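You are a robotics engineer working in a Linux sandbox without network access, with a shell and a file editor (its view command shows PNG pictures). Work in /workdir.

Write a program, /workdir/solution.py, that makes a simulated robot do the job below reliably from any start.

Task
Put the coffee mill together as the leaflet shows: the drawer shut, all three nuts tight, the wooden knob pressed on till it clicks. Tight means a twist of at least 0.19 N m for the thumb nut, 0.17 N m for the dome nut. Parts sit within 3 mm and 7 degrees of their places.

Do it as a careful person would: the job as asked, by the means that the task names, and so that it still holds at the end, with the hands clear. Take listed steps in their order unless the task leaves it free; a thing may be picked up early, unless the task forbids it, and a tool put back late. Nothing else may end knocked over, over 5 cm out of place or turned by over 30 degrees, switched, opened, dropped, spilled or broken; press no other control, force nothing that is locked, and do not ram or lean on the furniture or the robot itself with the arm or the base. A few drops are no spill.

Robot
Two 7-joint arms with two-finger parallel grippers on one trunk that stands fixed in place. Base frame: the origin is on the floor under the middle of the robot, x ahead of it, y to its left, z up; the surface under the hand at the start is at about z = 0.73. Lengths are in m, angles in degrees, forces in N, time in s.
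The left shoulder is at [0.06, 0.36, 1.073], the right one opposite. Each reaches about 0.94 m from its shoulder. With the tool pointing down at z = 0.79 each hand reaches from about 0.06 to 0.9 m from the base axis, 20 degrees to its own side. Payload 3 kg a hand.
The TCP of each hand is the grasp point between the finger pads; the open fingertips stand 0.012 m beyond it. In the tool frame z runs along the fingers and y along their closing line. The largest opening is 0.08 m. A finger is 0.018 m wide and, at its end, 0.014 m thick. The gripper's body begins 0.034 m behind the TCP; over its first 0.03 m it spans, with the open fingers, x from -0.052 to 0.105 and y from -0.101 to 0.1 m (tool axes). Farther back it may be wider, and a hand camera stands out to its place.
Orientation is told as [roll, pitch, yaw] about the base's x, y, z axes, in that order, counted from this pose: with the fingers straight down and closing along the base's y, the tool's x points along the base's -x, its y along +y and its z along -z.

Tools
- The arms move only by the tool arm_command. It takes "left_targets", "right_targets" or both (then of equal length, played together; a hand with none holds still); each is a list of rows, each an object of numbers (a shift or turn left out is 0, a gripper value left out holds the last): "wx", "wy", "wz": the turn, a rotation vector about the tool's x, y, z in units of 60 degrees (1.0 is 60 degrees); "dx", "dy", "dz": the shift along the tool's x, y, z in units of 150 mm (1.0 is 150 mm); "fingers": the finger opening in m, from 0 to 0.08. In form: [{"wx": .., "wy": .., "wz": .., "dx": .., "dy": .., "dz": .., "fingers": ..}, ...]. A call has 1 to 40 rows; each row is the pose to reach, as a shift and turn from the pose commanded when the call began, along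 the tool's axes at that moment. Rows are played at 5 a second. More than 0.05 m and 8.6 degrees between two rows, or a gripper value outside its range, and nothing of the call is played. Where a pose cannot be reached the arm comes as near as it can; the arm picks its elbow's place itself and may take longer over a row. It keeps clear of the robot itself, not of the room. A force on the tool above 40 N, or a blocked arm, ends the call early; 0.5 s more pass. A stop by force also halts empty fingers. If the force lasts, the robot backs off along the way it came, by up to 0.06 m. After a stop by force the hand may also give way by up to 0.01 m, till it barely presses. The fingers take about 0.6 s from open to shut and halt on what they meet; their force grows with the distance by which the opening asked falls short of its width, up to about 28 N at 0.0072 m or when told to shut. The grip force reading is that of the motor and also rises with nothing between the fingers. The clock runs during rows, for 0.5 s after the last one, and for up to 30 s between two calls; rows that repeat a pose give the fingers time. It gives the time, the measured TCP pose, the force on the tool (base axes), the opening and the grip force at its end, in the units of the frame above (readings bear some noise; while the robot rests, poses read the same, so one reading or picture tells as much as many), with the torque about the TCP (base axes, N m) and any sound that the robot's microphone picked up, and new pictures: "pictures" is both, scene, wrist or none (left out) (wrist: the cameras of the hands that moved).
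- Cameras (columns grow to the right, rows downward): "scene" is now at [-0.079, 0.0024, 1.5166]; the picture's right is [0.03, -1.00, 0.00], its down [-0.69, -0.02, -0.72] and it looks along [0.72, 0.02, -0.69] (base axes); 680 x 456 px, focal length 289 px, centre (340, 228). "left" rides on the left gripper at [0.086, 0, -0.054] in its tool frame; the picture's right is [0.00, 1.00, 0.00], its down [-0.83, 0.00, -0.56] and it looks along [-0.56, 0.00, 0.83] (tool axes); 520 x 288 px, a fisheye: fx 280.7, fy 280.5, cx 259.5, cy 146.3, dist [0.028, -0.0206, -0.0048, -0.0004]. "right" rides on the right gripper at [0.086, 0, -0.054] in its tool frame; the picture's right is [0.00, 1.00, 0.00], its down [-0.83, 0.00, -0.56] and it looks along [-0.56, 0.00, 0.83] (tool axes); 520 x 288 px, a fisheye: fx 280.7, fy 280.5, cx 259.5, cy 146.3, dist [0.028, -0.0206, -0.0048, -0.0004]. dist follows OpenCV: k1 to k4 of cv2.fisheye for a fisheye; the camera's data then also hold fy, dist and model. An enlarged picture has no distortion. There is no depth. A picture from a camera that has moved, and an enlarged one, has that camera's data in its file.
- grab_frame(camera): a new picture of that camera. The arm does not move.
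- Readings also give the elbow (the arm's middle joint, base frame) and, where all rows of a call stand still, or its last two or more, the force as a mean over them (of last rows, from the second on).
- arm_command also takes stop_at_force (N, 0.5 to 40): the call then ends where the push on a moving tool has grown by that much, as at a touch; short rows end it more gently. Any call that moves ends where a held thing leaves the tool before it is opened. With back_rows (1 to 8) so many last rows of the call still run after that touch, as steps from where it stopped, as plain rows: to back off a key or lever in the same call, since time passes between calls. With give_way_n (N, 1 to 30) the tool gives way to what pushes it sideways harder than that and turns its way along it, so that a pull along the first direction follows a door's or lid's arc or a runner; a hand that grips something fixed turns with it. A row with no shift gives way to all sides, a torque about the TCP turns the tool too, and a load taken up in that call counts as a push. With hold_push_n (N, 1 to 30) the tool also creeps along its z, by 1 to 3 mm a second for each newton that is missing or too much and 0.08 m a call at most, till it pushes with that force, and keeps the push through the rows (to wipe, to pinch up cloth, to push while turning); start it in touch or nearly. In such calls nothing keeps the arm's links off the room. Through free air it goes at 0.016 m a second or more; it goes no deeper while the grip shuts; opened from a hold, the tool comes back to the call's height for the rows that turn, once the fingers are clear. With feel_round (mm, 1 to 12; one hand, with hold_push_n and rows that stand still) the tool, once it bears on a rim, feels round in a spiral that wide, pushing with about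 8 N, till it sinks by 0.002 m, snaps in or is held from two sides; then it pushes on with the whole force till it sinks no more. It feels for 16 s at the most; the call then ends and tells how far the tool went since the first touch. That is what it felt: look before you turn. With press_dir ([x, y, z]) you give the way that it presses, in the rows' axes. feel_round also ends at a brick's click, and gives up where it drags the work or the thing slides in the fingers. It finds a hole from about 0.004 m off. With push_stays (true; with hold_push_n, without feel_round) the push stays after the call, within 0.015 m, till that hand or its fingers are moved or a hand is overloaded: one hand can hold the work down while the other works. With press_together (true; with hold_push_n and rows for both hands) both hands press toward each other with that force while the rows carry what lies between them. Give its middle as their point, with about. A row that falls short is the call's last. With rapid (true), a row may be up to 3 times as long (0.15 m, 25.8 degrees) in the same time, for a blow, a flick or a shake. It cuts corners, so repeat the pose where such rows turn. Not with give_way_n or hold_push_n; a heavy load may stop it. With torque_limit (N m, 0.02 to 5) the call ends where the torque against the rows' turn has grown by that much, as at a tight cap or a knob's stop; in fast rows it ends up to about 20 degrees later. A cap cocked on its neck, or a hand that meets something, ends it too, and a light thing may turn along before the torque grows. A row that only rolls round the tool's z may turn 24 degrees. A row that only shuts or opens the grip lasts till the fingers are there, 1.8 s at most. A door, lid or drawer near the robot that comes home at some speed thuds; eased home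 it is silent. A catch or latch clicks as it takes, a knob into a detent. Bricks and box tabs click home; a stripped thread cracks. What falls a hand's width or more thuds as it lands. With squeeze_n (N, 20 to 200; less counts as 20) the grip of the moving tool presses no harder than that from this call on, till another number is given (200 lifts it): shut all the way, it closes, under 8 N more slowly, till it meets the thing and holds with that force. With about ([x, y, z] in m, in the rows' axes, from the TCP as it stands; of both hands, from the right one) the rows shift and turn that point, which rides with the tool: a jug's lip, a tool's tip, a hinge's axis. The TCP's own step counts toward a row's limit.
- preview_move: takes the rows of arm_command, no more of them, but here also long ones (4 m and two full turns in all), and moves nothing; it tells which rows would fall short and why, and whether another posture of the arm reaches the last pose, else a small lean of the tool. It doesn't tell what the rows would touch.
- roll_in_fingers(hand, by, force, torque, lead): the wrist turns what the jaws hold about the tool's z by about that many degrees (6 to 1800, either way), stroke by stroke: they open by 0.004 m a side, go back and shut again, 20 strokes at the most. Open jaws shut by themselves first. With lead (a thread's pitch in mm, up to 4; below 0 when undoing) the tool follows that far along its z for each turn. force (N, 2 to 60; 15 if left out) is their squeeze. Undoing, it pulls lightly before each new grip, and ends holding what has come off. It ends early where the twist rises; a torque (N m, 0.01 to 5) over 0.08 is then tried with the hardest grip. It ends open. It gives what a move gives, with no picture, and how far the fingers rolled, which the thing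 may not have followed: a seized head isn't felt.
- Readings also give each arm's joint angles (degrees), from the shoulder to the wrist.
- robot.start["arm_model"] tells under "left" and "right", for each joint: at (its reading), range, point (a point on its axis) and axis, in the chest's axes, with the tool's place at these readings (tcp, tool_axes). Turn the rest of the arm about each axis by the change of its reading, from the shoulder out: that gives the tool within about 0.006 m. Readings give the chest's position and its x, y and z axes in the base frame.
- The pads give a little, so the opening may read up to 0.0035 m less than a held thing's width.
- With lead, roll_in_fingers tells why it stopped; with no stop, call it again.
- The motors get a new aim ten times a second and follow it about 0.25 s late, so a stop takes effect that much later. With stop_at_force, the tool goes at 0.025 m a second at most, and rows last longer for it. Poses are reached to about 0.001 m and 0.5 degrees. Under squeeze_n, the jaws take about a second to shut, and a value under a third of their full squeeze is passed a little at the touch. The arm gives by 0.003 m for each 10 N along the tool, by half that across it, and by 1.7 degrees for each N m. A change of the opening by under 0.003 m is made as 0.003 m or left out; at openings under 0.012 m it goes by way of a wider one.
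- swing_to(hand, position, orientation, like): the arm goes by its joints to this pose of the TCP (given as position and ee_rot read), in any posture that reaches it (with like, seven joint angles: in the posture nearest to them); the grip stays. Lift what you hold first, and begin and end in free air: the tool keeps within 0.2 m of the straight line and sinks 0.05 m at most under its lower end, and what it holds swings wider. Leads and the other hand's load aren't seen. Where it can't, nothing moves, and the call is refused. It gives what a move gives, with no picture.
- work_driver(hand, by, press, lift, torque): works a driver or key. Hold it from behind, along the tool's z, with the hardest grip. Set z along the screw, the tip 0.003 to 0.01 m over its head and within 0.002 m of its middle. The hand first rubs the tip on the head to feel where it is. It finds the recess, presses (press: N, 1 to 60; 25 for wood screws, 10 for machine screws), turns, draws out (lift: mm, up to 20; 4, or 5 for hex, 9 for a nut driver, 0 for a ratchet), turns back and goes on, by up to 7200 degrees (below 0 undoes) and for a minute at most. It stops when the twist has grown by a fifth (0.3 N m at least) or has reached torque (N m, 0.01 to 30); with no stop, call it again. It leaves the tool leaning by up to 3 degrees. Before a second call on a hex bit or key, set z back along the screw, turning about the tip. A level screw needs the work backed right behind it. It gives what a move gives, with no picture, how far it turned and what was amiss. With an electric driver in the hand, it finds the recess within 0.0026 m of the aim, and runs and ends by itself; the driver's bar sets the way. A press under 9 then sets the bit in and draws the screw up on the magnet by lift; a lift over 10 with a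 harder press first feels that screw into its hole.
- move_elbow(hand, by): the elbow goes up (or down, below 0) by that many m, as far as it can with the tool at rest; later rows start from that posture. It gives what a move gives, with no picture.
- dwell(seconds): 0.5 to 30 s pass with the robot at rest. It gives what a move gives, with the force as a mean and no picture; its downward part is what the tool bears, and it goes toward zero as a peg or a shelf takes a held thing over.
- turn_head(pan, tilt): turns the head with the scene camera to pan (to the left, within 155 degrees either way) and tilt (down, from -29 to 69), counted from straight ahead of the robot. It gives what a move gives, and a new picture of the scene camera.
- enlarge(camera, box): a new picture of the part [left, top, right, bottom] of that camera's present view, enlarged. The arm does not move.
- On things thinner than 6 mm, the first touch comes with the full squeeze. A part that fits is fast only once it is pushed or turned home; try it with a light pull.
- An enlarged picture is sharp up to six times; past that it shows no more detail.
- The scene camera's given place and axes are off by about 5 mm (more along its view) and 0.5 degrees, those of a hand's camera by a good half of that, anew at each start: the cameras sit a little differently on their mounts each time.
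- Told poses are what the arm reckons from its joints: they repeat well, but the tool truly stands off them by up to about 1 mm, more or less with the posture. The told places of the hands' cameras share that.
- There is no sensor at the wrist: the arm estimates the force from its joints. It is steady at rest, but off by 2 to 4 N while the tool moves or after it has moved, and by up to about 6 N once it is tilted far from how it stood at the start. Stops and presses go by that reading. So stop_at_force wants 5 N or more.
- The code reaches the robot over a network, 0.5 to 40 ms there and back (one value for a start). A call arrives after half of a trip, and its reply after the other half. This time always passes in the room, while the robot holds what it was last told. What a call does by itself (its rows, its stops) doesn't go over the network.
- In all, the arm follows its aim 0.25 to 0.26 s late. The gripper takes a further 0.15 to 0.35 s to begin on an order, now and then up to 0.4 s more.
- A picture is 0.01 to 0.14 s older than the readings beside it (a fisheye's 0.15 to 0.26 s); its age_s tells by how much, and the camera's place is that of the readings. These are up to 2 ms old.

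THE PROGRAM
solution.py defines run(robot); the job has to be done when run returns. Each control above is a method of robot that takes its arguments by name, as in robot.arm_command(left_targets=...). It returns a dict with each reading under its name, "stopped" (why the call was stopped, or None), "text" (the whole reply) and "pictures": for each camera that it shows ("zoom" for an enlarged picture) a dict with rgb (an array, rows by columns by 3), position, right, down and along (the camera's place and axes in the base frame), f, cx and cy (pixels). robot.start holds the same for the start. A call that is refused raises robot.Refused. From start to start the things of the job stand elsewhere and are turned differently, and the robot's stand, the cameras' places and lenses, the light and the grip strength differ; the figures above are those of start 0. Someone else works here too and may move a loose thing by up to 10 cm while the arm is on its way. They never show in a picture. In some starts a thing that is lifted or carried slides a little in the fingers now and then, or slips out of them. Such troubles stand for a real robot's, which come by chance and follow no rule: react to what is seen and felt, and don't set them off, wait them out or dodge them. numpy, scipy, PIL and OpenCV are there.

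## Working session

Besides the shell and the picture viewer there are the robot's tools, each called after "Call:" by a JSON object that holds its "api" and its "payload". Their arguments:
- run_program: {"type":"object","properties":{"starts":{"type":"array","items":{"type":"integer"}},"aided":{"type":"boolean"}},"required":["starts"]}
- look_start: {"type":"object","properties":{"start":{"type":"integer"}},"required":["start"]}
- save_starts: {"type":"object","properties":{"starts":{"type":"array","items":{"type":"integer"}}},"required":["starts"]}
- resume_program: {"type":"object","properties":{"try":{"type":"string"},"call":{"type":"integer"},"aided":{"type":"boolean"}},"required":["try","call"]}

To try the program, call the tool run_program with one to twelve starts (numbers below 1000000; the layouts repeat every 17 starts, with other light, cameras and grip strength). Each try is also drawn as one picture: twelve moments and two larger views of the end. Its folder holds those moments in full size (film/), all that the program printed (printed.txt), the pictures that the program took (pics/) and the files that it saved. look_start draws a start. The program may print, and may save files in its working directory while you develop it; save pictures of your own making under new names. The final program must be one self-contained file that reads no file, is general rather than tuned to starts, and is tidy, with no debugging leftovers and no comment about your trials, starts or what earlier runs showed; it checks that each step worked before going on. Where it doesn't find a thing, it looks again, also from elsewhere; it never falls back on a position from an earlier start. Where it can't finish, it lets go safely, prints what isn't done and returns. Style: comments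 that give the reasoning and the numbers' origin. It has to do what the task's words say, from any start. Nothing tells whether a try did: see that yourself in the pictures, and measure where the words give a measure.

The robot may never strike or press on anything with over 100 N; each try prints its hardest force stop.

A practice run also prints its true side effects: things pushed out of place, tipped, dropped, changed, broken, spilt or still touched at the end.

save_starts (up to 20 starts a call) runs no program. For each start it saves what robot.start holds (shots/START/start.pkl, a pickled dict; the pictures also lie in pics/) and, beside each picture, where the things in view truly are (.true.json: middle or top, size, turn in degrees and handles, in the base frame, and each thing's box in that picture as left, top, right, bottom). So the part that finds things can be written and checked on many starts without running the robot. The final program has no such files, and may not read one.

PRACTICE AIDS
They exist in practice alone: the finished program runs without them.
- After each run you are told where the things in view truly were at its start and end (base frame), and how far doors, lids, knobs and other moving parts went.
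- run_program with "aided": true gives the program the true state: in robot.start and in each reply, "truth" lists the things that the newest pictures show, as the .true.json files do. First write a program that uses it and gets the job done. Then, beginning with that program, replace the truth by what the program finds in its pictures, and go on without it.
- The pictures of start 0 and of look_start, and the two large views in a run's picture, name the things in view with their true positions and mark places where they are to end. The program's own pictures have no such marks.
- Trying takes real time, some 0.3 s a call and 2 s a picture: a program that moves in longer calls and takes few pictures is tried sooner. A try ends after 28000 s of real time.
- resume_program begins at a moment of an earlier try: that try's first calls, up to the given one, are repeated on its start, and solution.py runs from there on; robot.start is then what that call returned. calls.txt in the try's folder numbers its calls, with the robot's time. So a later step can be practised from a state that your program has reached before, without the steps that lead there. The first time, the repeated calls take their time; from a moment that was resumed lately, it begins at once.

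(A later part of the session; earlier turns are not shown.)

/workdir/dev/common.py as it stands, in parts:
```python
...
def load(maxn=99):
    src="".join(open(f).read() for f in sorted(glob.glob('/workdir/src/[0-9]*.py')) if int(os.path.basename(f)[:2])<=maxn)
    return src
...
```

```bash
cd /workdir; cat src/50_hand.py src/60_bench.py
```

```text
# ------------------------------------------------------------------ the hands
# A hand's frame is the tool's turned upside down: at the TCP, x away from the
# camera, y along the closing line, z up the fingers. Upright, it is the base's frame yawed.

TO_TOOL = np.array([-1.0, 1.0, -1.0])
# From shoulder to wrist the arm is 0.719 m long; it moves finely only short of that.
STRETCH, FULL_STRETCH = 0.695, 0.712


class Trouble(Exception):
    """Something did not go as planned."""


class Astray(Trouble):
    """A part is not where it was believed to be."""

    def __init__(self, part):
        super().__init__(f"the {part.name} was not where it should be")
        self.part = part


def lattice(x0, x1, y0, y1, z0, z1, step=14):
    """Points in a box (mm), near enough to each other that no part fits between them."""
    spans = (x0, x1), (y0, y1), (z0, z1)
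    return grid(*(np.linspace(a, b, int(np.ceil(abs(b - a) / step)) + 1) for a, b in spans)) * MM


# The palm, the box on its front, the camera and the wrist, as the other hand's camera sees them.
HAND_BODY = np.vstack([lattice(-20, 20, -101, 101, 34, 34), lattice(-26, 26, -101, 101, 62, 90, 26),
                       lattice(28, 52, -20, 20, 44, 84, 20), lattice(-108, -70, -14, 14, 42, 84, 21),
                       lattice(-48, 48, -48, 48, 110, 210, 32)])


def hand_points(gap):
    half = gap / 2 / MM
    fingers = [lattice(-10, 10, side * half, side * (half + thick), low, high)
               for side in (1, -1) for thick, low, high in ((14, -12, 8), (26, 20, 34))]
    return np.vstack([HAND_BODY, *fingers])


class Link:
    """The robot, with its latest readings."""

    def __init__(self, robot):
        self.robot, self.readings = robot, robot.start

    def call(self, name, **arguments):
        reply = getattr(self.robot, name)(**arguments)
        if "clock" in reply:
            self.readings = reply
        return reply


def stance(point, yaw, lean=0.0):
    """A hand's pose; lean tips the fingers forward, away from the camera."""
    return Pose(point, yawed(yaw) @ turn([0, -lean, 0]))


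class Hand:
    def __init__(self, link, side):
        self.link, self.side = link, side
        self.outward = 1 if side == "left" else -1
        self.shoulder = np.array([0.06, 0.36 * self.outward, 1.073])
        picture = link.robot.start["pictures"][side]
        self.lens = picture
        self.eye = self.told_eye = self.pose.inverse() @ told_camera(picture)
        self.aim = self.pose  # the pose last commanded, from which rows are counted
        self.part = self.held = None  # what it holds, and that part's pose in the hand's frame
        self.opening = 0.08  # at which it lets go

    def read(self, name):
        return self.link.readings[f"{self.side}_{name}"]

    @property
    def pose(self):
        return Pose(self.read("position"), Rotation.from_euler("xyz", self.read("ee_rot"), degrees=True).as_matrix())

    @property
    def gap(self):
        return self.read("finger_gap")

    @property
    def force(self):
        return np.array(self.read("contact_force"))

    def unwound(self, yaw):
        """The yaw within the full turn whose middle is that of the last joint, 70 degrees inward."""
        middle = -70 * self.outward
        return middle + wrap(yaw - middle)

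    def split(self, pose):
        """An orientation as a yaw followed by a tilt."""
        tilt = unit(np.cross(UP, pose.R[:, 2])) * pose.tilt
        return self.unwound(heading((turn(-tilt) @ pose.R)[:, 0])), tilt

    def wrist(self, pose):
        """The middle of the wrist: 207 mm up the tool, and 88 mm off it toward the shoulder (see arm_model)."""
        way = pose.local(self.shoulder) * [1, 1, 0]
        return pose.at(0.207 * UP + 0.088 * unit(way))

    def reaches(self, pose, stretch=STRETCH):
        wrist = self.wrist(pose)
        # The wall at the table's right end stops the forearm if the wrist goes past y = -0.45.
        return (np.linalg.norm(wrist - self.shoulder) < stretch and wrist[1] > -0.45
                and abs(self.split(pose)[0] + 70 * self.outward) <= 150)

    def between(self, start, goal, stride):
        """Poses from start to goal, within a row's limits: 50 mm and 8.6 degrees, or 24 of pure roll."""
        (yaw0, tilt0), (yaw1, tilt1) = self.split(start), self.split(goal)
        swing = np.hypot(yaw1 - yaw0, np.linalg.norm(tilt1 - tilt0))
        shift = np.linalg.norm(goal.p - start.p)
        rolls = shift < 1e-9 and max(start.tilt, goal.tilt) < 1e-4
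        count = int(max(1, np.ceil(shift / stride), np.ceil(swing / (20 if rolls else 7.5))))
        return [Pose(start.p + s * (goal.p - start.p),
                     turn(tilt0 + s * (tilt1 - tilt0)) @ yawed(yaw0 + s * (yaw1 - yaw0)))
                for s in np.arange(1, count + 1) / count]

    def rows(self, poses, fingers=None):
        back, rows = self.aim.inverse(), []
        for pose in poses:
            step = back @ pose
            values = np.r_[step.p * TO_TOOL / 0.15, turn_vector(step.R) * TO_TOOL / 60]
            rows.append(dict(zip(("dx", "dy", "dz", "wx", "wy", "wz"), map(float, values))))
            if fingers is not None:
                rows[-1]["fingers"] = float(fingers)
        return rows

    def go(self, *goals, stride=40 * MM, rest=0, fingers=None, **options):
        """Through the goals, then `rest` rows at the last one. Tells whether nothing stopped it."""
        poses, start = [], self.aim
        for goal in goals:
            poses += self.between(start, goal, stride)
            start = goal
        poses += [start] * rest
        while poses:
            batch, poses = poses[:40], poses[40:]
            reply = self.link.call("arm_command", **{self.side + "_targets": self.rows(batch, fingers)}, **options)
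            self.aim = batch[-1]
            # A stop, a pose out of reach and a steady push all leave the aim where the hand is.
            if reply["stopped"] or "hold_push_n" in options or self.miss(self.aim)[0] > 6 * MM:
                self.aim = self.pose
            if self.part and self.gap < 1.5 * MM:  # the jaws have shut on nothing
                raise Astray(self.unload())
            if reply["stopped"]:
                return False
        return True

    def raise_elbow(self):
        """Turns of the wrist walk the elbow sideways bit by bit, and there is a wall on the right."""
        ahead = unit((self.wrist(self.pose) - self.shoulder) * [1, 1, 0])
        if abs(np.cross(ahead, self.read("elbow") - self.shoulder)[2]) > 55 * MM:
            self.link.call("move_elbow", hand=self.side, by=0.2)

    def unload(self):
        part, self.part = self.part, None
        part.pose, part.held = self.pose @ self.held, False
        return part

    def trim(self, goal, point=(0, 0, 0), within=0.3 * MM):
        """Brings a point of the hand (given in its frame) to where the goal puts it, seen from above.

        The joints stick and then slip past their aim by a few tenths of a mm, so only
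        part of the error is taken out at a time.
        """
        for _ in range(5):
            error = self.pose.at(point) - goal.at(point)
            if flat(error) < within:
                break
            self.aim = self.aim.shifted(0.6 * error * [1, 1, 0])
            self.go(goal, rest=1)

    def set_fingers(self, gap, rows=5, **options):
        return self.go(rest=rows, fingers=gap, **options)

    def miss(self, goal):
        """How far the hand is from a pose: m and degrees."""
        return (float(np.linalg.norm(goal.p - self.pose.p)),
                float(np.linalg.norm(turn_vector(goal.R @ self.pose.R.T))))

    def fisheye(self, points):
        seen = (self.pose @ self.eye).local(points)
        aside = np.linalg.norm(seen[:, :2], axis=1, keepdims=True)
        angle = np.minimum(np.arctan2(aside, seen[:, 2:]), 1.2)
        angle = angle * np.polyval([*self.lens["dist"][::-1], 1], angle ** 2)
        lens = self.lens
        return [lens["cx"], lens["cy"]] + [lens["f"], lens["fy"]] * angle * seen[:, :2] / np.maximum(aside, 1e-9)

    def look(self, middle, radius, screens=()):
        """An enlarged view of a ball of space. The hand must have rested: pictures lag by 0.26 s."""
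        size = np.array(self.lens["rgb"].shape[1::-1])
        pixel = self.fisheye(np.array([middle]))[0]
        # Past six times (a box of 48 pixels) an enlargement gains nothing.
        half = np.clip(self.lens["f"] * radius / np.linalg.norm(middle - self.pose.at(self.eye.p)), 24, 190)
        pixel = np.clip(pixel, 12, size - 12)
        corners = np.clip([pixel - half, pixel + half], 0, size).round().astype(int)
        picture = self.link.call("enlarge", camera=self.side, box=corners.ravel().tolist())["pictures"]["zoom"]
        # The camera's axes come with more digits than the hand's angles.
        hand = Pose(self.pose.p, told_camera(picture).R @ self.told_eye.R.T)
        own = [(gripper_shape(self.gap), Pose())] + ([(self.part.shape, self.held)] if self.part else [])
        return View(picture, hand @ self.eye, [*screens, *((shape, hand @ pose) for shape, pose in own)])


# ------------------------------------------------------------------ the bench

TABLE = 0.73
TABLE_FRONT = 0.53  # x of its edge
FAR_LEANS = (0, 15, -20, -35, -46)  # for merely moving a part; at -46 the arm reaches farthest


class Hold:
    """A way to take a part: the TCP's place in its frame, its width there and how much wider the jaws open (mm).

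    across: the hand's yaws in the part's frame (None if any will do).
    """

    def __init__(self, point, width, spare=16, across=None):
        self.point, self.across = np.array(point) * MM, across
        self.width, self.opening = width * MM, (width + spare) * MM


class Grip:
    """A hand's pose on a hold, in the part's frame."""

    def __init__(self, hand, hold, pose):
        self.hand, self.hold, self.pose = hand, hold, pose


class Part:
    """holds: the first serves to fit it, with the hand at one of the leans; the others only to move it."""

    def __init__(self, name, shape, *holds, leans=(0,)):
        self.name, self.shape, self.holds, self.leans = name, shape, holds, leans
        self.pose = None
        self.held = self.fitted = False

    @property
    def middle(self):
        return self.pose.at(self.shape.middle)

    @property
    def top(self):
        return float(self.pose.at(self.shape.hull)[:, 2].max())


def room(points, things):
    """The least distance from the points to a thing (shape, pose); 0.1 m if it is more."""
    low, high, least = points.min(axis=0), points.max(axis=0), 0.1
    for shape, pose in things:
        middle = pose.at(shape.middle)
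        if np.linalg.norm(middle - np.clip(middle, low, high)) < shape.radius + least:
            least = min(least, float(shape.distance(pose.local(points)).min()))
    return least


def apart(shape, pose, things):
    """The least distance between a shape and the things."""
    return min([room(pose.at(shape.hull), things)] + [room(at.at(other.hull), [(shape, pose)]) for other, at in things])


def hand_room(hand, poses, points, things):
    """The least room round these points of a hand, and round its forearm, at these poses."""
    wrists = np.array([hand.wrist(pose) for pose in poses])
    forearm = np.vstack([wrists + along * unit(hand.shoulder - wrists) for along in (0, 0.06, 0.12, 0.18)])
    return min(room(np.vstack([pose.at(points) for pose in poses]), things), room(forearm, things) - 0.06)


def find_grips(hand, part, pose, things, fitting=True):
    """The grips that a hand has on a part at this pose, the best first: to fit it, or just to move it."""
    found = []
    for hold in part.holds[:1] if fitting else part.holds:
        radial = heading(pose.p - hand.shoulder)
        yaws = radial + np.arange(0, 360, 15) if hold.across is None else pose.yaw + np.array(hold.across)
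        points = hand_points(hold.opening)
        for lean, yaw in grid(part.leans if fitting else FAR_LEANS, yaws):
            grip = stance(pose.at(hold.point), yaw, lean)
            # Leaning, a corner of the fingertip hangs lower than its end did.
            grip = grip.raised(max(0, TABLE + 1.5 * MM - grip.at(hand_points(0))[:, 2].min()))
            if not hand.reaches(grip) and not fitting:  # the last 6 mm are won with the fingertips
                grip = grip @ Pose(6 * MM * UP * (hold.width > 0.02))
            if hand.reaches(grip, STRETCH if fitting else FULL_STRETCH):
                free = hand_room(hand, [grip, grip.raised(30 * MM)], points, things)
                strain = abs(wrap(yaw + 25 * hand.outward)) * 0.02 + abs(lean) * 0.1 + 8 * (not hand.reaches(grip))
                if free > 5 * MM:
                    found.append((strain - min(free / MM, 15), Grip(hand, hold, pose.inverse() @ grip)))
    return [grip for _, grip in sorted(found, key=lambda row: row[0])]


class Bench:
    """Where the parts are, and the ways between them."""

    def __init__(self):
        # The fingertips end 12 mm under the TCP: 1.5 mm over the table, or 1 mm over a shoulder.
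        # The case is taken between its bore and its right side, the drawer by its left wall.
        self.case = Part("case", CASE, Hold((0, -44.5, 89), 49, 11, [0]))
        self.drawer = Part("drawer", DRAWER, Hold((28, 51.85, 36), 5, across=[0]), leans=(15,))
        self.ring_burr = Part("ring burr", RING_BURR, Hold((0, 0, 29.5), 53.7))
        self.cone_burr = Part("cone burr", CONE_BURR, Hold((0, 0, 88), 10))
        # The spindle comes up 42 mm over the hopper's grip: only a leaning palm lets it pass.
        self.hopper = Part("hopper", HOPPER, Hold((0, 0, 50), 30.4, 6, [0, 180]), leans=(-36,))
        self.thumb_nuts = [Part("thumb nut", THUMB_NUT, Hold((0, 0, 23), 24)) for _ in STUDS]
        self.bush = Part("brass bush", BUSH, Hold((0, 0, 19), 22))
        self.setting_ring = Part("setting ring", SETTING_RING, Hold((0, 0, 13.5), 34))
        self.collar = Part("steel collar", COLLAR, Hold((0, 0, 13.5), 18))
        self.crank = Part("crank", CRANK, Hold((0, -22, 13.5), 17.6, across=[90, 270]), Hold((0, -CRANK_THROW, 25), 7.8))
        self.dome_nut = Part("dome nut", DOME_NUT, Hold((0, 0, 19), 24.4))
        self.knob = Part("wooden knob", KNOB, Hold((0, 0, 30), 28.2))
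        self.parts = [self.case, self.drawer, self.ring_burr, self.cone_burr, self.hopper, *self.thumb_nuts,
                      self.bush, self.setting_ring, self.collar, self.crank, self.dome_nut, self.knob]
        self.site = None  # where the case is to stand

    def standing(self, *skip):
        return [part for part in self.parts if part.pose and not part.held and part not in skip]

    def things(self, *skip):
        return [(part.shape, part.pose) for part in self.standing(*skip)]

    def shift(self, part, pose):
        """Gives a part a new pose; with the case goes all that is fitted to it."""
        if part is self.case:
            for other in self.standing(part):
                if other.fitted:
                    other.pose = pose @ part.pose.inverse() @ other.pose
        part.pose = pose

    def free_round(self, hand, poses, gap):
        """The least room round a hand and its load at these poses."""
        points = hand_points(gap)
        if hand.part:
            points = np.vstack([points, hand.held.at(hand.part.shape.hull)])
        return hand_room(hand, poses, points, self.things())

    def travel(self, hand, goal, rest=0, fingers=None):
        """Up, across and down, no higher than it takes to pass 15 mm clear of everything."""
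        gap = max(hand.gap, fingers or 0)
        for level in max(hand.aim.p[2], goal.p[2]) + np.arange(0, 0.25, 0.015):
            start, end = (pose.raised(level - pose.p[2]) for pose in (hand.aim, goal))
            if self.free_round(hand, [start, *hand.between(start, end, 20 * MM)], gap) > 15 * MM:
                break
        if start.p[2] > hand.aim.p[2] + 0.1 * MM and not hand.go(start):
            raise Trouble("a hand met something on its way up")
        hand.raise_elbow()
        if not hand.go(end, goal, rest=rest, fingers=fingers) or hand.miss(goal)[0] > 6 * MM:
            raise Trouble("a hand did not get where it was sent")

    def park(self, hand):
        home = stance([0.48, 0.33 * hand.outward, 1.0], 0)
        if hand.miss(home)[0] > 0.01:
            self.travel(hand, home)

    # The case stands at the limit of both arms' reach, so it is first brought to a site near
    # the table's front edge, square to the robot; the drawer then comes in from over that edge.

    def in_the_way(self, part, site, hands):
        """Whether a part has to be moved before the mill grows at the site."""
        if apart(part.shape, part.pose, [(CASE, site), (DRAWER, site.shifted([-0.19, 0, 0]))]) < 12 * MM:
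            return True
        things = self.things(part, self.case, self.drawer)
        now, then = (any(find_grips(hand, part, part.pose, things + mill, False) for hand in hands)
                     for mill in ([], self.mill_at(site, part)))
        return now and not then

    def mill_at(self, site, part):
        """The bulk of the mill by the time that a part's turn comes."""
        later = self.parts.index(part) > self.parts.index(self.cone_burr)
        return [(CASE, site)] + [(CONE_BURR, site.raised(0.063))] * later

    def choose_site(self, hands):
        """Picks the site that asks for the fewest parts to be moved."""
        costs = []
        for x, y in grid(TABLE_FRONT + np.array([0.1, 0.12, 0.14]), np.arange(-0.04, 0.101, 0.01)):
            site, cost = upright([x, y, TABLE]), 3 * abs(y - 0.03) + 3 * abs(x - 0.65)
            for part in self.standing(self.case, self.drawer):
                if flat(part.middle - site.p) < 0.24:
                    things = self.things(part, self.case, self.drawer) + self.mill_at(site, part)
                    gap = apart(part.shape, part.pose, [(CASE, site)])
                    cost += gap < 12 * MM or not any(find_grips(hand, part, part.pose, things) for hand in hands)
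                    cost += 5 * max(0, 0.06 - gap)
            costs.append((cost, site))
        self.site = min(costs, key=lambda row: row[0])[1]

    def free_spot(self, part, grip, takers):
        """The nearest place where this grip can set a part down, and one of the takers take it to fit it."""
        others = self.things(part)
        mill = [] if self.case.fitted else self.mill_at(self.site, self.knob)
        things = others + mill
        spots = grid(np.arange(0.57, 0.78, 0.02), np.arange(-0.38, 0.381, 0.02), [TABLE])
        # A long part is set square to the robot, which is how its holds are easiest to reach.
        yaws = part.pose.yaw + np.array([0, 40, -40]) if part.shape.round else [0.0]
        for spot in sorted(spots, key=lambda spot: flat(spot - part.pose.p)):
            for pose in (upright(spot, yaw) for yaw in yaws):
                held = pose @ grip.pose
                if (pose.at(part.shape.hull)[:, 0].min() > TABLE_FRONT + 0.025 and grip.hand.reaches(held)
                        and apart(part.shape, pose, things) > 35 * MM
                        and hand_room(grip.hand, [held, held.raised(0.03)], hand_points(grip.hold.opening), others) > 0.01
                        and any(len(find_grips(hand, part, pose, things)) > 3 * part.shape.round for hand in takers)):
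                    return pose
        return None
```

```bash
cd /workdir; cat src/70_handling.py; cat dev/mk.sh dev/dbg.py dev/off.py
```

```text
# ------------------------------------------------------- measuring and taking

LOOK_REST = 4  # rows at rest before a picture: the arm lags by 0.26 s, and so does the camera
SURE = 0.6  # share of a part's edges that must show for it to count as found
MOUNT_SPREAD = (3, 3, 4, 0.4, 0.4, 0.4)


class Handler:
    def __init__(self, robot):
        self.link = Link(robot)
        self.hands = self.left, self.right = Hand(self.link, "left"), Hand(self.link, "right")
        self.bench = Bench()

    def use(self, hand):
        """Gets the other hand out of this one's way."""
        self.bench.park(self.left if hand is self.right else self.right)

    def sight(self, hand, part, margin=6 * MM, focus=None):
        """A view of a part, or of the ball (middle, radius) of it that matters."""
        middle, radius = focus or (part.middle, part.shape.radius)
        return hand.look(middle, radius + margin, self.bench.things(part))

    def hover(self, hand, point, least):
        """The lowest level, from `least` up, at which the hand can turn right round over a point."""
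        for level in least + np.arange(0, 0.2, 0.005):
            poses = [stance([*point[:2], level], yaw) for yaw in range(0, 360, 20)]
            if self.bench.free_round(hand, poses, hand.gap) > 16 * MM:
                break
        return level

    def both_sides(self, hand, point, least, yaw):
        """Two stations over a point, the second at this yaw. From two sides, height and distance come apart."""
        level, yaw = self.hover(hand, point, least), hand.unwound(yaw)
        other = yaw - 140 * np.sign(yaw + 30 * hand.outward + 0.1)
        other = np.clip(other * -hand.outward, -70, 200) * -hand.outward
        return [stance([*point[:2], level], angle) for angle in (other, yaw)]

    def calibrate(self, hand, part):
        """Finds how the camera sits on its mount, from views of one part from all round, near and far."""
        views = []
        level = self.hover(hand, part.middle, part.top + 25 * MM)
        for yaw, back, aside, up in ((-65, 0, 0, 0), (15, 25, 30, 0), (95, 0, 0, 0), (175, 25, -30, 0), (70, 30, 0, 80)):
            turned = stance([*part.middle[:2], level + up * MM], -yaw * hand.outward)
            self.bench.travel(hand, turned @ Pose([back * MM, aside * MM, 0]), rest=LOOK_REST)
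            views.append(self.sight(hand, part, 12 * MM))
        spread = (8, 8, 0, 0.1, 0.1, 0 if part.shape.round else 3)
        fit = fit_shape(views, part.shape, part.pose, spread, 6, MOUNT_SPREAD)
        if min(fit.support) < SURE:
            raise Astray(part)
        self.bench.shift(part, upright(fit.pose.p, fit.pose.yaw))
        hand.eye = hand.eye @ fit.mount

    def measure(self, hand, part, stations, fingers=None, reach=4, focus=None):
        """Fits a part that stands level to views from these stations."""
        views = []
        for station in stations:
            self.bench.travel(hand, station, rest=LOOK_REST, fingers=fingers)
            views.append(self.sight(hand, part, focus=focus))
        spread = (reach, reach, 0.5, 0, 0, 0 if part.shape in TURNED else reach)
        fit = fit_shape(views, part.shape, part.pose, spread, reach)
        if min(fit.support) < SURE:
            raise Astray(part)
        self.bench.shift(part, fit.pose)

    def check_load(self, hand):
        """Looks how the held part sits in the fingers. Tells whether it has slid."""
        part, held = hand.part, hand.held
        shape = part.shape
        view = hand.look((hand.pose @ held).at(shape.middle), shape.radius + 8 * MM, self.bench.things())
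        view.camera, view.screens = hand.eye, [(other, hand.pose.inverse() @ pose) for other, pose in view.screens]
        spread = (1, 1, 1, 1, 2, 0 if shape in TURNED else 2)
        fits = [fit_shape([view], shape, held, spread, 1.5)]
        # Between flat pads a part can slide in x and z, and swing about the closing line.
        shifts = grid(np.arange(-10, 11), [0], np.arange(-14, 5)) * MM
        starts = []
        for pitch in np.arange(-15, 16, 3 if shape.radius < 30 * MM else 1.5):
            swung = held.swung([0, pitch, 0], np.zeros(3))
            scores = view.match(shape, swung, shifts, 0.5 * MM)
            starts.append((scores.max(), swung.shifted(shifts[scores.argmax()])))
        for _, start in sorted(starts, key=lambda row: -row[0])[:2]:
            fits.append(fit_shape([view], shape, start, spread, 1.5))
        fit = max(fits, key=lambda fit: fit.support[0] + 0.05 * (fit is fits[0]))
        if fit.support[0] < SURE:
            raise Trouble(f"the {part.name} hangs askew in the fingers")
        # One picture is good to about 0.6 mm along its line of sight; within that the grip knows better.
        slid = np.linalg.norm(fit.pose.at(shape.hull) - held.at(shape.hull), axis=1).max() > 0.8 * MM
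        if slid:
            hand.held = fit.pose
        return slid

    def take(self, part, grip):
        """Measures a part, grips it and lifts it 15 mm."""
        hand, hold = grip.hand, grip.hold
        self.use(hand)
        goal = part.pose @ grip.pose
        if goal.tilt < 1 and part.shape.round:
            stations = self.both_sides(hand, part.middle, part.top + 30 * MM, goal.yaw)
        else:
            stations = [goal.raised(part.top + 70 * MM - goal.p[2])]
        self.measure(hand, part, stations, hold.opening)
        goal = part.pose @ grip.pose
        # A last look from just above, in case someone has moved it meanwhile.
        self.bench.travel(hand, goal.raised(part.top + 20 * MM - goal.p[2]), rest=LOOK_REST)
        last = fit_shape([self.sight(hand, part)], part.shape, part.pose, (2, 2, 1, 0, 0, 0), 2)
        if last.support[0] < SURE or flat(last.pose.p - part.pose.p) > 2 * MM:
            raise Astray(part)
        if hand.go(goal, stride=5 * MM, stop_at_force=8):
            hand.trim(goal)
            hand.set_fingers(0.0, 6)
        if abs(hand.gap - hold.width) > 4 * MM:
            hand.set_fingers(hold.opening, 4)
            raise Astray(part)
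        held = hand.pose.inverse() @ part.pose
        part.held, hand.part, hand.opening = True, part, hold.opening
        hand.held = held.shifted([0, -held.at(hold.point)[1], 0])  # the jaws draw it to their middle
        hand.go(goal.raised(15 * MM), stride=8 * MM)

    def relay(self, part, takers):
        """Moves a part to a place where one of the takers can take it to fit it."""
        things = self.bench.things(part)
        for hand in sorted(self.hands, key=lambda hand: flat(part.middle - hand.shoulder)):
            for grip in find_grips(hand, part, part.pose, things, fitting=False)[:4]:
                spot = self.bench.free_spot(part, grip, takers)
                if spot:
                    self.take(part, grip)
                    return self.set_down(hand, spot)
        raise Trouble(f"no hand can get at the {part.name}")

    def fetch(self, part, hands):
        """Takes a part to fit it, with the nearest of these hands that can. Tells which."""
        for _ in range(3):
            for hand in sorted(hands, key=lambda hand: flat(part.middle - hand.shoulder)):
                for grip in find_grips(hand, part, part.pose, self.bench.things(part)):
                    self.take(part, grip)
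                    return hand
            self.relay(part, hands)
        raise Trouble(f"the {part.name} cannot be brought within reach")

    def let_go(self, hand, rise=40 * MM):
        hand.unload()
        hand.set_fingers(hand.opening, 4)
        hand.go(hand.aim.raised(rise), stride=15 * MM, rest=LOOK_REST)

    def lower(self, hand, seat, entry, point=(0, 0, 0)):
        """Sets the held part down at `seat`; it begins to go in `entry` above it.

        Tells how far it stayed above the seat.
        """
        def goal():
            return seat @ hand.held.inverse()

        self.bench.travel(hand, goal().raised(entry + 8 * MM), rest=LOOK_REST)
        self.check_load(hand)
        hand.go(goal().raised(entry + 2 * MM), stride=4 * MM)
        hand.trim(goal().raised(entry + 2 * MM), hand.held.at(point))
        hand.go(goal().raised(-1.5 * MM), stride=3 * MM, stop_at_force=6)
        return (hand.pose @ hand.held).p[2] - seat.p[2]

    def set_down(self, hand, pose):
        part = hand.part
        self.lower(hand, pose, 0)
        self.let_go(hand)
        part.pose = upright([*part.pose.p[:2], TABLE], part.pose.yaw)
#!/bin/bash
# mk.sh EXPERIMENT : builds solution.py from the modules, the helpers and an experiment
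cd /workdir; cat src/[0-9]*.py dev/dbg.py "$@" > solution.py; python3 -m py_compile solution.py

# ---- development helpers (not part of the final program)
import pickle, os, time
SHAPES={'mill case':CASE,'mill drawer':DRAWER,'ring burr':RING_BURR,'cone burr':CONE_BURR,'copper hopper':HOPPER,'brass bush':BUSH,'setting ring':SETTING_RING,'steel collar':COLLAR,'crank':CRANK,'thumb nut':THUMB_NUT,'dome nut':DOME_NUT,'wooden knob':KNOB}
def true_pose(t):
    sh=SHAPES[t['name']]; P=upright([0,0,0],t['yaw']+90); m=P.at(sh.middle)
    return upright([t['centre'][0]-m[0],t['centre'][1]-m[1],t['foot_top_z'][0]],t['yaw']+90)
def truth(link,name,k=0):
    L=[t for t in link.readings.get('truth',[]) if t['name']==name]
    return L[k] if len(L)>k else None
def tsay(link,*names):
    for t in link.readings.get('truth',[]):
        if t['name'] in names: print('   T',t['name'],t['centre'],'yaw',t['yaw']+90,'tilt',t['tilt'],t['foot_top_z'])
def ps(p): return f"({p.p[0]*1000:.2f},{p.p[1]*1000:.2f},{p.p[2]*1000:.2f} r{np.round(Rotation.from_matrix(p.R).as_euler('xyz',degrees=True),2).tolist()})"
def say(h,tag='',goal=None):
    r=h.link.readings
    e='' if goal is None else f" err {np.round((h.pose.p-goal.p)*1000,2).tolist()} {np.round(turn_vector(h.pose.R@goal.R.T),2).tolist()}"
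    print(f"{tag} {h.side[0]} t{r['clock']:.0f} {ps(h.pose)}{e} F{h.read('contact_force')} T{h.read('ft_torque')} gap {h.gap} {h.read('grasp_force')}", r['stopped'] or '')
def extra(h):
    t=h.link.readings['text'].split('\n')
    print('   |',' | '.join(x for x in t if not x.startswith(('left','right','chest','head','clock','truth')))[:600])
_n=[0]
def draw(v,items,tag=''):
    im=(255*(v.rgb/255.)**0.7).astype(np.uint8).copy()
    for sh,po in items:
        _,px,n=v.outline(sh,po)
        for p in px: cv2.circle(im,tuple(np.round(p*16).astype(int)),14,(0,255,255),-1,cv2.LINE_AA,4)
    _n[0]+=1
    cv2.imwrite(f'v{_n[0]:03d}_{tag}.jpg',im[::-1,::-1,::-1])
def shot(link,cam,box=None,tag=''):
    r=link.call('enlarge',camera=cam,box=box)['pictures']['zoom'] if box else link.robot.grab_frame(camera=cam)['pictures'][cam]
    _n[0]+=1; im=(255*(r['rgb']/255.)**0.7).astype(np.uint8)
    cv2.imwrite(f'v{_n[0]:03d}_{tag}.jpg',im[:,:,::-1] if cam=='scene' else im[::-1,::-1,::-1])
NAMES={id(v):k.split()[-1] if k.split()[-1] not in('burr','nut') else k.split()[0] for k,v in SHAPES.items()}
TRUE={'case':'mill case','drawer':'mill drawer','hopper':'copper hopper'}
_fit=fit_shape; VERB=[1]; KEEP=[1]; LAST=[]
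def fit_shape(views,shape,pose,spread,reach,mount_spread=(0,)*6):
    f=_fit(views,shape,pose,spread,reach,mount_spread); LAST.append((f,views[-1],shape)); del LAST[:-5]
    if VERB[0]:
        nm=NAMES.get(id(shape),'?')
        d=(f.pose.p-pose.p)*1000
        print(f"  fit[{_n[0]+1}] {nm} {ps(f.pose)} d{np.round(d,2).tolist()} sup{np.round(f.support,2).tolist()}"+(f" mount {ps(f.mount)}" if any(mount_spread) else ''))
        if KEEP[0]: pickle.dump((nm,pk(f.pose),pk(f.mount),[(v.rgb,pk(v.camera),v.f,v.centre,[(NAMES.get(id(a)),pk(b)) for a,b in v.screens]) for v in views]),open(f'f{_n[0]+1:03d}_{nm}.pkl','wb'))
        v=views[-1]; c=v.camera; v.camera=c@f.mount; draw(v,[(shape,f.pose)],nm); v.camera=c
    return f
_go=Hand.go
def go(self,*a,**k):
    r=_go(self,*a,**k)
    if not r: say(self,'  STOP')
    return r
Hand.go=go
def from_truth(job):
    seen={}
    for p in job.bench.parts:
        nm=TRUE.get(p.name,p.name); k=seen.get(nm,0); seen[nm]=k+1
        t=truth(job.link,nm,k)
        if t: p.pose=true_pose(t)
def pk(p): return None if p is None else (p.p,p.R)
def upk(t): return None if t is None else Pose(*t)
def save_state(job,tag):
    P=job.bench.parts
    st=dict(parts=[(pk(p.pose),p.held,p.fitted) for p in P],hands=[(pk(h.eye),pk(h.aim),P.index(h.part) if h.part else None,pk(h.held),h.lens,pk(h.told_eye)) for h in job.hands],calls=CALLS[0])
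    pickle.dump(st,open(f'state_{tag}.pkl','wb')); print('== state',tag,'call',CALLS[0],'t',job.link.readings['clock'])
CALLS=[0]; _call=Link.call
def call(self,name,**k):
    CALLS[0]+=1; return _call(self,name,**k)
Link.call=call
def load_state(robot,cls,path):
    st=pickle.load(open(path,'rb')); CALLS[0]=st['calls']
    robot.start=dict(robot.start); pics={}
    for s,h in zip(('left','right'),st['hands']): pics[s]=h[4]
    robot.start['pictures']=pics
    job=cls(robot)
    for p,(a,b,c) in zip(job.bench.parts,st['parts']): p.pose,p.held,p.fitted=upk(a),b,c
    for h,(e,a,l,s,_,te) in zip(job.hands,st['hands']):
        h.told_eye,h.eye,h.aim,h.held=upk(te),upk(e),upk(a),upk(s); h.part=None if l is None else job.bench.parts[l]
    return job

_inh=Handler.check_load
def check_load(self,h):
    was=h.held; VERB[0]=0; LAST.clear()
    try: return _inh(self,h)
    finally:
        VERB[0]=1; f,v,sh=max(LAST,key=lambda r:r[0].support[0]+0.05*(r is LAST[0]))
        print(f'  load[{_n[0]+1}]',h.part.name,ps(was),'seen d',np.round((f.pose.p-was.p)*1000,2).tolist(),np.round(turn_vector(f.pose.R@was.R.T),2).tolist(),np.round([r[0].support[0] for r in LAST],2).tolist(),'SLID' if h.held is not was else '','gap',h.gap)
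        draw(v,[(sh,f.pose)],'held')
Handler.check_load=check_load
def attempt(f):
    import traceback
    try: f()
    except Exception: print(traceback.format_exc()[-700:])
_re=Hand.raise_elbow
def raise_elbow(self):
    e=self.read('elbow'); t=self.link.readings['clock']; _re(self)
    if self.link.readings['clock']!=t: print('  elbow',self.side,np.round(e,2).tolist(),'->',np.round(self.read('elbow'),2).tolist(),f"{self.link.readings['clock']-t:.1f}s")
Hand.raise_elbow=raise_elbow
# offline: the modules and helpers with a fake robot
import sys,glob,pickle,types
exec(''.join(open(f).read() for f in sorted(glob.glob('/workdir/src/[0-9]*.py')))+open('/workdir/dev/dbg.py').read())
import json
def fake(start):
    r=types.SimpleNamespace(); r.start=pickle.load(open(f'/workdir/shots/{start}/start.pkl','rb'))
    T={}
    for f in glob.glob(f'/workdir/shots/{start}/pics/*.true.json')+glob.glob(f'/workdir/shots/{start}/*.true.json'):
        d=json.load(open(f)); d=d if isinstance(d,list) else d.get('things',d)
        for t in d: T[(t['name'],tuple(t['centre']))]=t
    r.start['truth']=list(T.values()); return r
```

```bash
cd /workdir; cat dev/x7.py dev/x13.py
```

```text
def fetch(J,h,p):
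    J.fetch(p,[h]); say(h,'took '+p.name)
def seat(J,z,yaw=0,at=(0,0)): return J.bench.case.pose@upright([at[0]*MM,at[1]*MM,z*MM],yaw)
def turned(h,point,yaw): return upright(point,yaw+h.held.yaw)
def check(J,h,p,spread=(1,1,1.5,0,0,0)):
    v=J.sight(h,p); f=fit_shape([v],p.shape,p.pose,spread,2); print('   in case frame',ps(J.bench.case.pose.inverse()@f.pose)); p.fitted=True; return f
def part1(J):
    B=J.bench; L,R=J.hands; link=J.link
    B.park(L); J.calibrate(R,B.ring_burr)
    B.choose_site(J.hands); print('site',ps(B.site))
    for p in B.parts[2:]:
        if B.in_the_way(p,B.site,J.hands): print('in the way',p.name); J.relay(p,J.hands)
    J.use(L); J.calibrate(L,B.drawer); fetch(J,L,B.drawer); B.travel(L,stance([.62,.33,.83],0,15)); J.use=lambda h:None
    J.take(B.case,find_grips(R,B.case,B.case.pose,B.things(B.case),False)[0]); del J.use; J.set_down(R,B.site); B.case.fitted=True; tsay(link,'mill case')
    J.use(L)
    def at(x,y,yaw=0,up=0): return seat(J,12.5+up,yaw,(x,y))@Pose([-.1141,-.05435,0])@L.held.inverse()
    J.measure(L,B.case,[at(54,54,0,130),at(4,54,0,110)])
    B.travel(L,at(-90,52,-4),rest=4); J.check_load(L)
    L.go(at(-69,52,-4),stride=8*MM,rest=1)
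    for a in ((-60.8,52,-4),(-60.3,56.2,-4),(-58,56,-.5),(-46,54.35)):
        L.go(at(*a),stride=3*MM,stop_at_force=8); say(L,str(a),at(*a))
    L.go(rest=4)
    v=L.look(B.case.pose.at([-.065,0,.05]),.09); fit_shape([v],CASE,B.case.pose,(2,2,.5,0,0,1),2.5)
    L.go(at(4,54.35),stride=5*MM,stop_at_force=8)
    L.go(at(4,54.35,0,-2.5)); L.unload(); L.set_fingers(L.opening,4); L.go(L.aim@Pose([0,0,.04])); tsay(link,'mill case','mill drawer')
    C=B.case.pose; push=lambda x:C@stance([x*MM,0,38*MM],0,25)
    L.go(push(-160).raised(.04),push(-160),fingers=0.0,rest=2)
    L.go(push(-102),stride=5*MM,stop_at_force=8); tsay(link,'mill case','mill drawer')
    L.go(push(-130),push(-130).raised(.09),rest=4,fingers=0.08); B.drawer.pose=seat(J,10,0,(-65,0)); B.drawer.fitted=True
    J.measure(L,B.case,[L.aim]); check(J,L,B.drawer,(3,1,1,0,0,1))
    J.use(R); J.calibrate(R,B.case)
    save_state(J,'drawer')
def part1b(J):
    B=J.bench; L,R=J.hands; link=J.link
    fetch(J,R,B.ring_burr); J.measure(R,B.case,J.both_sides(R,B.case.pose.p,TABLE+.15,30))
    print(J.lower(R,turned(R,seat(J,69).p,30),.017)); J.let_go(R); check(J,R,B.ring_burr)
    fetch(J,R,B.cone_burr); J.measure(R,B.case,J.both_sides(R,B.case.pose.p,TABLE+.15,30))
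    s=turned(R,seat(J,63).p,30); s=upright(s.p,s.yaw+wrap(B.case.pose.yaw-s.yaw,90))
    print(J.lower(R,s,.008)); J.let_go(R); check(J,R,B.cone_burr,(1,1,2,1,1,5)); tsay(link,'mill case','ring burr','cone burr')
    save_state(J,'cone')
def part2(J):
    B=J.bench; L,R=J.hands; link=J.link
    fetch(J,L,B.hopper); L.go(rest=3); J.check_load(L)
    a=[a for a in (45,225) if L.reaches(seat(J,85,a)@L.held.inverse())]; print(a); a=a[0]
    g=(seat(J,85,a)@L.held.inverse()).raised(.11); C=B.case.pose
    J.measure(L,B.case,[g.shifted(g.R[:,1]*.09),g.shifted(-g.R[:,1]*.09),g])
    print(J.lower(L,seat(J,85,a),.092)); say(L,'hopper'); tsay(link,'mill case','copper hopper','cone burr'); shot(link,'left',None,'hop')
    J.let_go(L,.07); tsay(link,'mill case','copper hopper','cone burr'); B.hopper.pose=check(J,L,B.hopper,(2,2,2,0,0,2)).pose
    save_state(J,'hopper')
    nut=B.thumb_nuts[0]
    fetch(J,L,nut)
    stud=lambda:seat(J,101,0,STUDS['near']).p; fw=B.case.pose.yaw-45
    J.measure(L,B.case,J.both_sides(L,stud(),TABLE+.15,fw+45),focus=(stud(),.04),reach=2)
    print(J.lower(L,turned(L,stud()-UP*.011,fw+45),.011)); say(L,'on stud'); tsay(link,'thumb nut')
    save_state(J,'nut_on')
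    for by in (90,180,360):
        link.call('roll_in_fingers',hand='left',by=by,force=15,lead=1.0); say(L,f'roll {by}'); extra(L); tsay(link,'thumb nut','mill case')
    shot(link,'left',None,'nut')
def tn(link,name,k=0):
    t=truth(link,name,k); return t and (t['yaw']+90,t['foot_top_z'][0],t['centre'][:2])
def strokes(h,start,count,sweep=90,open_=.031,**opt):
    poses=[stance(start.p,start.yaw-a) for a in np.linspace(0,sweep,5)]
    h.go(start)
    rows=h.rows(poses[:1],0.0)+h.rows(poses[1:])+h.rows(poses[-1:],open_)+h.rows(poses[-2::-1])
    return h.link.call('arm_command',**{h.side+'_targets':rows*count},**opt)
def screw(J,h,name,k,start,n,pitch,open_):
    link=J.link
    def st(tag): print(tag,f"t{link.readings['clock']:.0f} yaw {h.pose.yaw:.0f} z {h.pose.p[2]} gap {h.gap}",tn(link,name,k),'case',tn(link,'mill case')[0],'cone',(tn(link,'cone burr') or '?')[0],'crank',(tn(link,'crank') or '?')[0],(link.readings['stopped'] or '')[:40])
    for j in range(0,n,4):
        start=start.raised(-pitch); strokes(h,start,4,open_=open_)
        if j%8==0: st(f'k{j+4}')
    for j in range(12):
        h.go(stance(start.p,h.aim.yaw)); h.go(start); h.set_fingers(0,1)
        ok=_go(h,*[stance(start.p,start.yaw-a) for a in range(10,91,10)],torque_limit=0.3); st(f'k{n+j+1}')
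        h.set_fingers(open_,1); start=start.raised(-pitch/4)
        if not ok: break
    h.go(stance(start.p,h.aim.yaw)); strokes(h,start,2,30,open_); st('slip')
    link.call('roll_in_fingers',hand=h.side,by=40,force=15,torque=0.21); st('roll'); extra(h); h.aim=h.pose
def spindle(J,h,yaw):
    B=J.bench; tip=B.cone_burr.pose.at([0,0,.114])
    J.measure(h,B.cone_burr,J.both_sides(h,tip,tip[2]+.03,yaw),focus=(tip-UP*.015,.025),reach=2)
def on_spindle(J,z): return J.bench.cone_burr.pose.at([0,0,(z-63)*MM])
def part3(J):
    B=J.bench; L,R=J.hands; link=J.link
    L.aim=L.pose; L.unload(); L.set_fingers(.031,1); nut=B.thumb_nuts[0]
    screw(J,L,'thumb nut',0,stance([.6015,.1205,.8495],0),20,.001,.031)
    L.go(L.aim.raised(.03),rest=4); nut.pose=seat(J,90,0,STUDS['near']); check(J,L,nut)
    nut=B.thumb_nuts[1]; fetch(J,R,nut)
    stud=lambda:seat(J,101,0,STUDS['far']).p; fw=B.case.pose.yaw+135
    J.measure(R,B.case,J.both_sides(R,stud(),TABLE+.15,fw+45),focus=(stud(),.04),reach=3)
    print(J.lower(R,turned(R,stud()-UP*.011,fw+45),.011)); say(R,'on stud')
    R.unload(); R.set_fingers(.031,1); k=[i for i in (0,1) if truth(link,'thumb nut',i) and truth(link,'thumb nut',i)['centre'][1]<.08][0]
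    screw(J,R,'thumb nut',k,stance(stud()+UP*.018,fw+45),20,.001,.031)
    R.go(R.aim.raised(.03),rest=4); nut.pose=seat(J,90,0,STUDS['far']); check(J,R,nut)
    save_state(J,'nuts')
def part4(J):
    B=J.bench; L,R=J.hands; link=J.link
    for p,z in ((B.bush,127),(B.setting_ring,140),(B.collar,148)):
        fetch(J,R,p); spindle(J,R,30)
        print(J.lower(R,turned(R,on_spindle(J,z),30),(177-z)*MM)); J.let_go(R); check(J,R,p); tsay(link,p.name,'cone burr')
    save_state(J,'collar')
    p=B.crank; fetch(J,R,p); spindle(J,R,90)
    print(J.lower(R,upright(on_spindle(J,159),B.cone_burr.pose.yaw),.018)); say(R,'crank'); tsay(link,'crank','cone burr')
    J.let_go(R); B.crank.pose=check(J,R,p,(1,1,1.5,1,1,3)).pose; tsay(link,'crank','cone burr')
    save_state(J,'crank')
def run(robot):
    J=load_state(robot,Handler,'/workdir/runs/020_start0/state_nut_on.pkl')
    attempt(lambda:(part3(J),part4(J)))
```

View /workdir/start0/pics/000_scene.png

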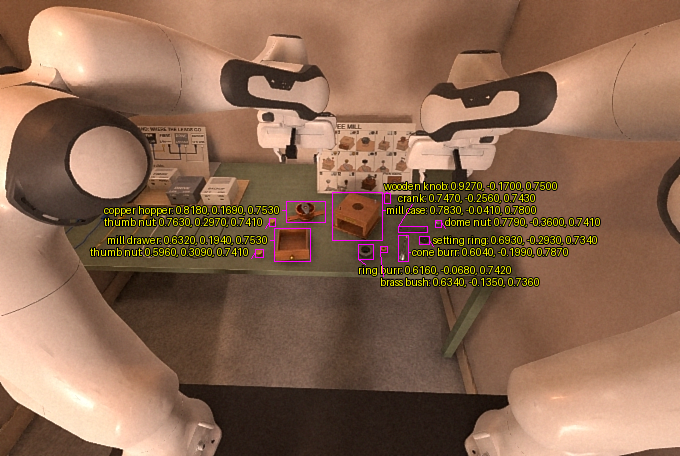

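```bash
cd /workdir; ls runs/024_start0 | head -50; tail -40 runs/024_start0/printed.txt | cut -c1-260; ls pics | head -80
```

```text
calls.txt
f001_thumb.pkl
f002_thumb.pkl
f003_thumb.pkl
f005_thumb.pkl
f006_thumb.pkl
f007_case.pkl
f009_thumb.pkl
f010_bush.pkl
film
film.png
pics
printed.txt
solution.py
state_nuts.pkl
v001_thumb.jpg
v002_thumb.jpg
v003_thumb.jpg
v004_held.jpg
v005_thumb.jpg
v006_thumb.jpg
v007_case.jpg
v008_held.jpg
v009_thumb.jpg
v010_bush.jpg
  load[8] thumb nut (-0.23,0.24,-21.57 r[0.6, -0.12, 2.3]) seen d [0.16, -0.41, 0.51] [-0.34, -1.15, -0.0] [0.94, 0.92, 0.88] SLID gap 0.0236
  STOP r t526 (698.60,19.40,847.20 r[-0.1, 0.8, 179.4]) F[-0.1, 0.6, 2.2] T[0.26, -0.04, 0.33] gap 0.0238 28.5 stopped in row 4 (right hand): the force on the tool changed by as much as was asked; the commanded pose now lies on the row's line, as far along as 
0.007154101726371431
on stud r t526 (698.60,19.40,847.20 r[-0.1, 0.8, 179.4]) F[-0.1, 0.6, 2.2] T[0.26, -0.04, 0.33] gap 0.0238 28.5 stopped in row 4 (right hand): the force on the tool changed by as much as was asked; the commanded pose now lies on the row's line, as far along as
k4 t540 yaw 180 z 0.8466 gap 0.0308 (181.0, 0.825, [0.699, 0.019]) case -1.0 cone -1.0 crank -3.0 
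k12 t567 yaw 180 z 0.8448 gap 0.0308 (179.0, 0.823, [0.7, 0.019]) case -1.0 cone -1.0 crank -3.0 
k20 t594 yaw 180 z 0.8424 gap 0.0308 (180.0, 0.821, [0.7, 0.019]) case -1.0 cone -1.0 crank -3.0 
k21 t599 yaw 90 z 0.8423 gap 0.0238 (90.0, 0.821, [0.7, 0.019]) case -1.0 cone -1.0 crank -3.0 
k22 t607 yaw 89 z 0.8423 gap 0.0238 (0.0, 0.82, [0.7, 0.019]) case -1.0 cone -1.0 crank -3.0 
k23 t616 yaw 89 z 0.8419 gap 0.0236 (269.0, 0.82, [0.7, 0.019]) case -1.0 cone -1.0 crank -3.0 
k24 t622 yaw 90 z 0.842 gap 0.0236 (179.0, 0.82, [0.7, 0.019]) case -1.0 cone -1.0 crank -3.0 
k25 t629 yaw 135 z 0.8423 gap 0.0236 (176.0, 0.82, [0.7, 0.019]) case -1.0 cone -1.0 crank -3.0 stopped in row 6 (right hand): the torqu
slip t638 yaw 180 z 0.8417 gap 0.0311 (172.0, 0.82, [0.7, 0.019]) case -1.0 cone -1.0 crank -3.0 
roll t652 yaw 159 z 0.8423 gap 0.0379 (171.0, 0.82, [0.7, 0.019]) case -1.0 cone -1.0 crank -3.0 the twist at the wrist rose to the torqu
   | fingers rolled: 15.0 | strokes: 2 | stopped: the twist at the wrist rose to the torque asked for
  fit[9] thumb (700.64,18.93,820.42 r[0.0, 0.0, -0.77]) d[1.41, -0.09, 1.43] sup[0.87]
   in case frame (51.41,-50.08,91.43 r[0.0, 0.0, 0.0])
== state nuts call 353 t 653.0
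  fit[10] bush (634.50,-136.03,729.96 r[0.0, 0.0, -27.0]) d[0.5, -1.03, -0.04] sup[0.0, 0.02]

         ~^^
  File "solution.py", line 1241, in <lambda>
    attempt(lambda:(part3(J),part4(J)))
                             ~~~~~^^^
  File "solution.py", line 1232, in part4
    fetch(J,R,p); spindle(J,R,30)
    ~~~~~^^^^^^^
  File "solution.py", line 1135, in fetch
    J.fetch(p,[h]); say(h,'took '+p.name)
    ~~~~~~~^^^^^^^
  File "solution.py", line 1008, in fetch
    self.take(part, grip)
    ~~~~~~~~~^^^^^^^^^^^^
  File "solution.py", line 974, in take
    self.measure(hand, part, stations, hold.opening)
    ~~~~~~~~~~~~^^^^^^^^^^^^^^^^^^^^^^^^^^^^^^^^^^^^
  File "solution.py", line 936, in measure
    raise Astray(part)
<run_path>.Astray: the brass bush was not where it should be

a.png
all_scene.png
b.png
sheet.png
```

```bash
cd /workdir; python3 - <<'E'
import pickle,glob,json
import numpy as np
for s in range(17):
    d=pickle.load(open(f'shots/{s}/start.pkl','rb'))
    print(s,d['left_position'],d['left_ee_rot'],d['right_position'],d['right_ee_rot'],d['chest position'])
d=pickle.load(open('runs/024_start0/f007_case.pkl','rb'))
print([(v[0].shape,v[2],v[3]) for v in d[3]])
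E
ls runs/024_start0/pics | head; cat runs/024_start0/pics/$(ls runs/024_start0/pics | grep json | head -3 | tail -1)
```

```text
0 [0.6292, 0.1354, 1.1092] [0.0, 0.0, 0.0] [0.5546, -0.2423, 1.0986] [0.0, 0.0, 0.0] [-0.0002, 0.0001, 1.073]
1 [0.5963, 0.1357, 1.1004] [0.0, -0.1, 0.0] [0.4363, -0.2764, 1.0549] [0.0, 0.1, 0.0] [0.0001, -0.0001, 1.0729]
2 [0.5259, 0.1255, 1.084] [-0.1, 0.0, 0.1] [0.6279, -0.2994, 1.0087] [0.0, 0.0, 0.0] [0.0001, 0.0001, 1.0729]
3 [0.6678, 0.1602, 1.0087] [0.0, 0.0, 0.0] [0.5325, -0.2562, 1.0544] [0.0, 0.0, 0.0] [-0.0001, -0.0002, 1.0731]
4 [0.6651, 0.2083, 1.0894] [0.0, 0.0, 0.0] [0.6202, -0.2443, 1.0956] [0.0, 0.1, 0.1] [0.0, -0.0, 1.0729]
5 [0.5755, 0.1502, 1.0449] [0.0, 0.0, 0.0] [0.5816, -0.331, 1.0996] [0.0, 0.0, 0.0] [-0.0, 0.0001, 1.0729]
6 [0.5115, 0.1698, 1.002] [0.0, 0.0, 0.0] [0.4662, -0.2444, 1.1105] [0.0, 0.0, 0.0] [0.0002, 0.0, 1.0732]
7 [0.5267, 0.203, 1.0174] [0.0, 0.0, 0.1] [0.4986, -0.292, 1.055] [0.0, 0.0, 0.0] [0.0, -0.0001, 1.073]
8 [0.5449, 0.1387, 1.0229] [0.0, 0.0, 0.1] [0.5731, -0.3902, 1.1104] [0.0, 0.0, 0.0] [0.0002, 0.0001, 1.0729]
9 [0.5974, 0.1665, 1.0174] [0.0, 0.0, 0.0] [0.6133, -0.2736, 1.0214] [0.0, 0.0, 0.0] [0.0001, 0.0001, 1.073]
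10 [0.6499, 0.1231, 1.0686] [-0.1, 0.0, 0.0] [0.4421, -0.31, 1.0991] [0.0, 0.0, 0.0] [0.0, -0.0, 1.073]
11 [0.6664, 0.193, 1.0127] [0.0, 0.0, 0.0] [0.5691, -0.3625, 1.0128] [0.0, 0.0, 0.0] [0.0001, 0.0002, 1.0729]
12 [0.5087, 0.2101, 1.0121] [0.0, 0.0, 0.0] [0.5766, -0.2314, 1.0081] [0.0, 0.0, 0.1] [-0.0, 0.0002, 1.073]
13 [0.5113, 0.1802, 1.0184] [0.0, 0.0, 0.0] [0.5933, -0.3173, 1.087] [0.0, 0.0, 0.0] [0.0, -0.0001, 1.0728]
14 [0.5773, 0.2057, 1.0714] [0.0, 0.0, 0.0] [0.5246, -0.2945, 1.026] [0.0, 0.0, 0.1] [0.0, 0.0, 1.073]
15 [0.6046, 0.1335, 1.0521] [0.0, 0.1, 0.0] [0.5014, -0.2313, 1.096] [0.0, 0.0, -0.1] [-0.0001, 0.0001, 1.0731]
16 [0.5957, 0.2043, 1.1048] [0.0, 0.0, 0.1] [0.4727, -0.3235, 1.0223] [0.0, 0.0, 0.1] [0.0001, 0.0, 1.073]
[((520, 520, 3), 795.7, array([245.3, 267.1])), ((520, 520, 3), 800.2, array([243.7, 259.1]))]
300_zoom.json
300_zoom.png
303_zoom.json
303_zoom.png
305_zoom.json
305_zoom.png
307_zoom.json
307_zoom.png
314_zoom.json
314_zoom.png
{"position": [0.6815, 0.3268, 0.8368], "right": [0.3429, 0.9394, -0.0001], "down": [0.7768, -0.2835, 0.5623], "along": [0.5282, -0.1929, -0.8269], "f": 1492.2, "cx": 279.8, "cy": 33.6, "age_s": 0.217}
```

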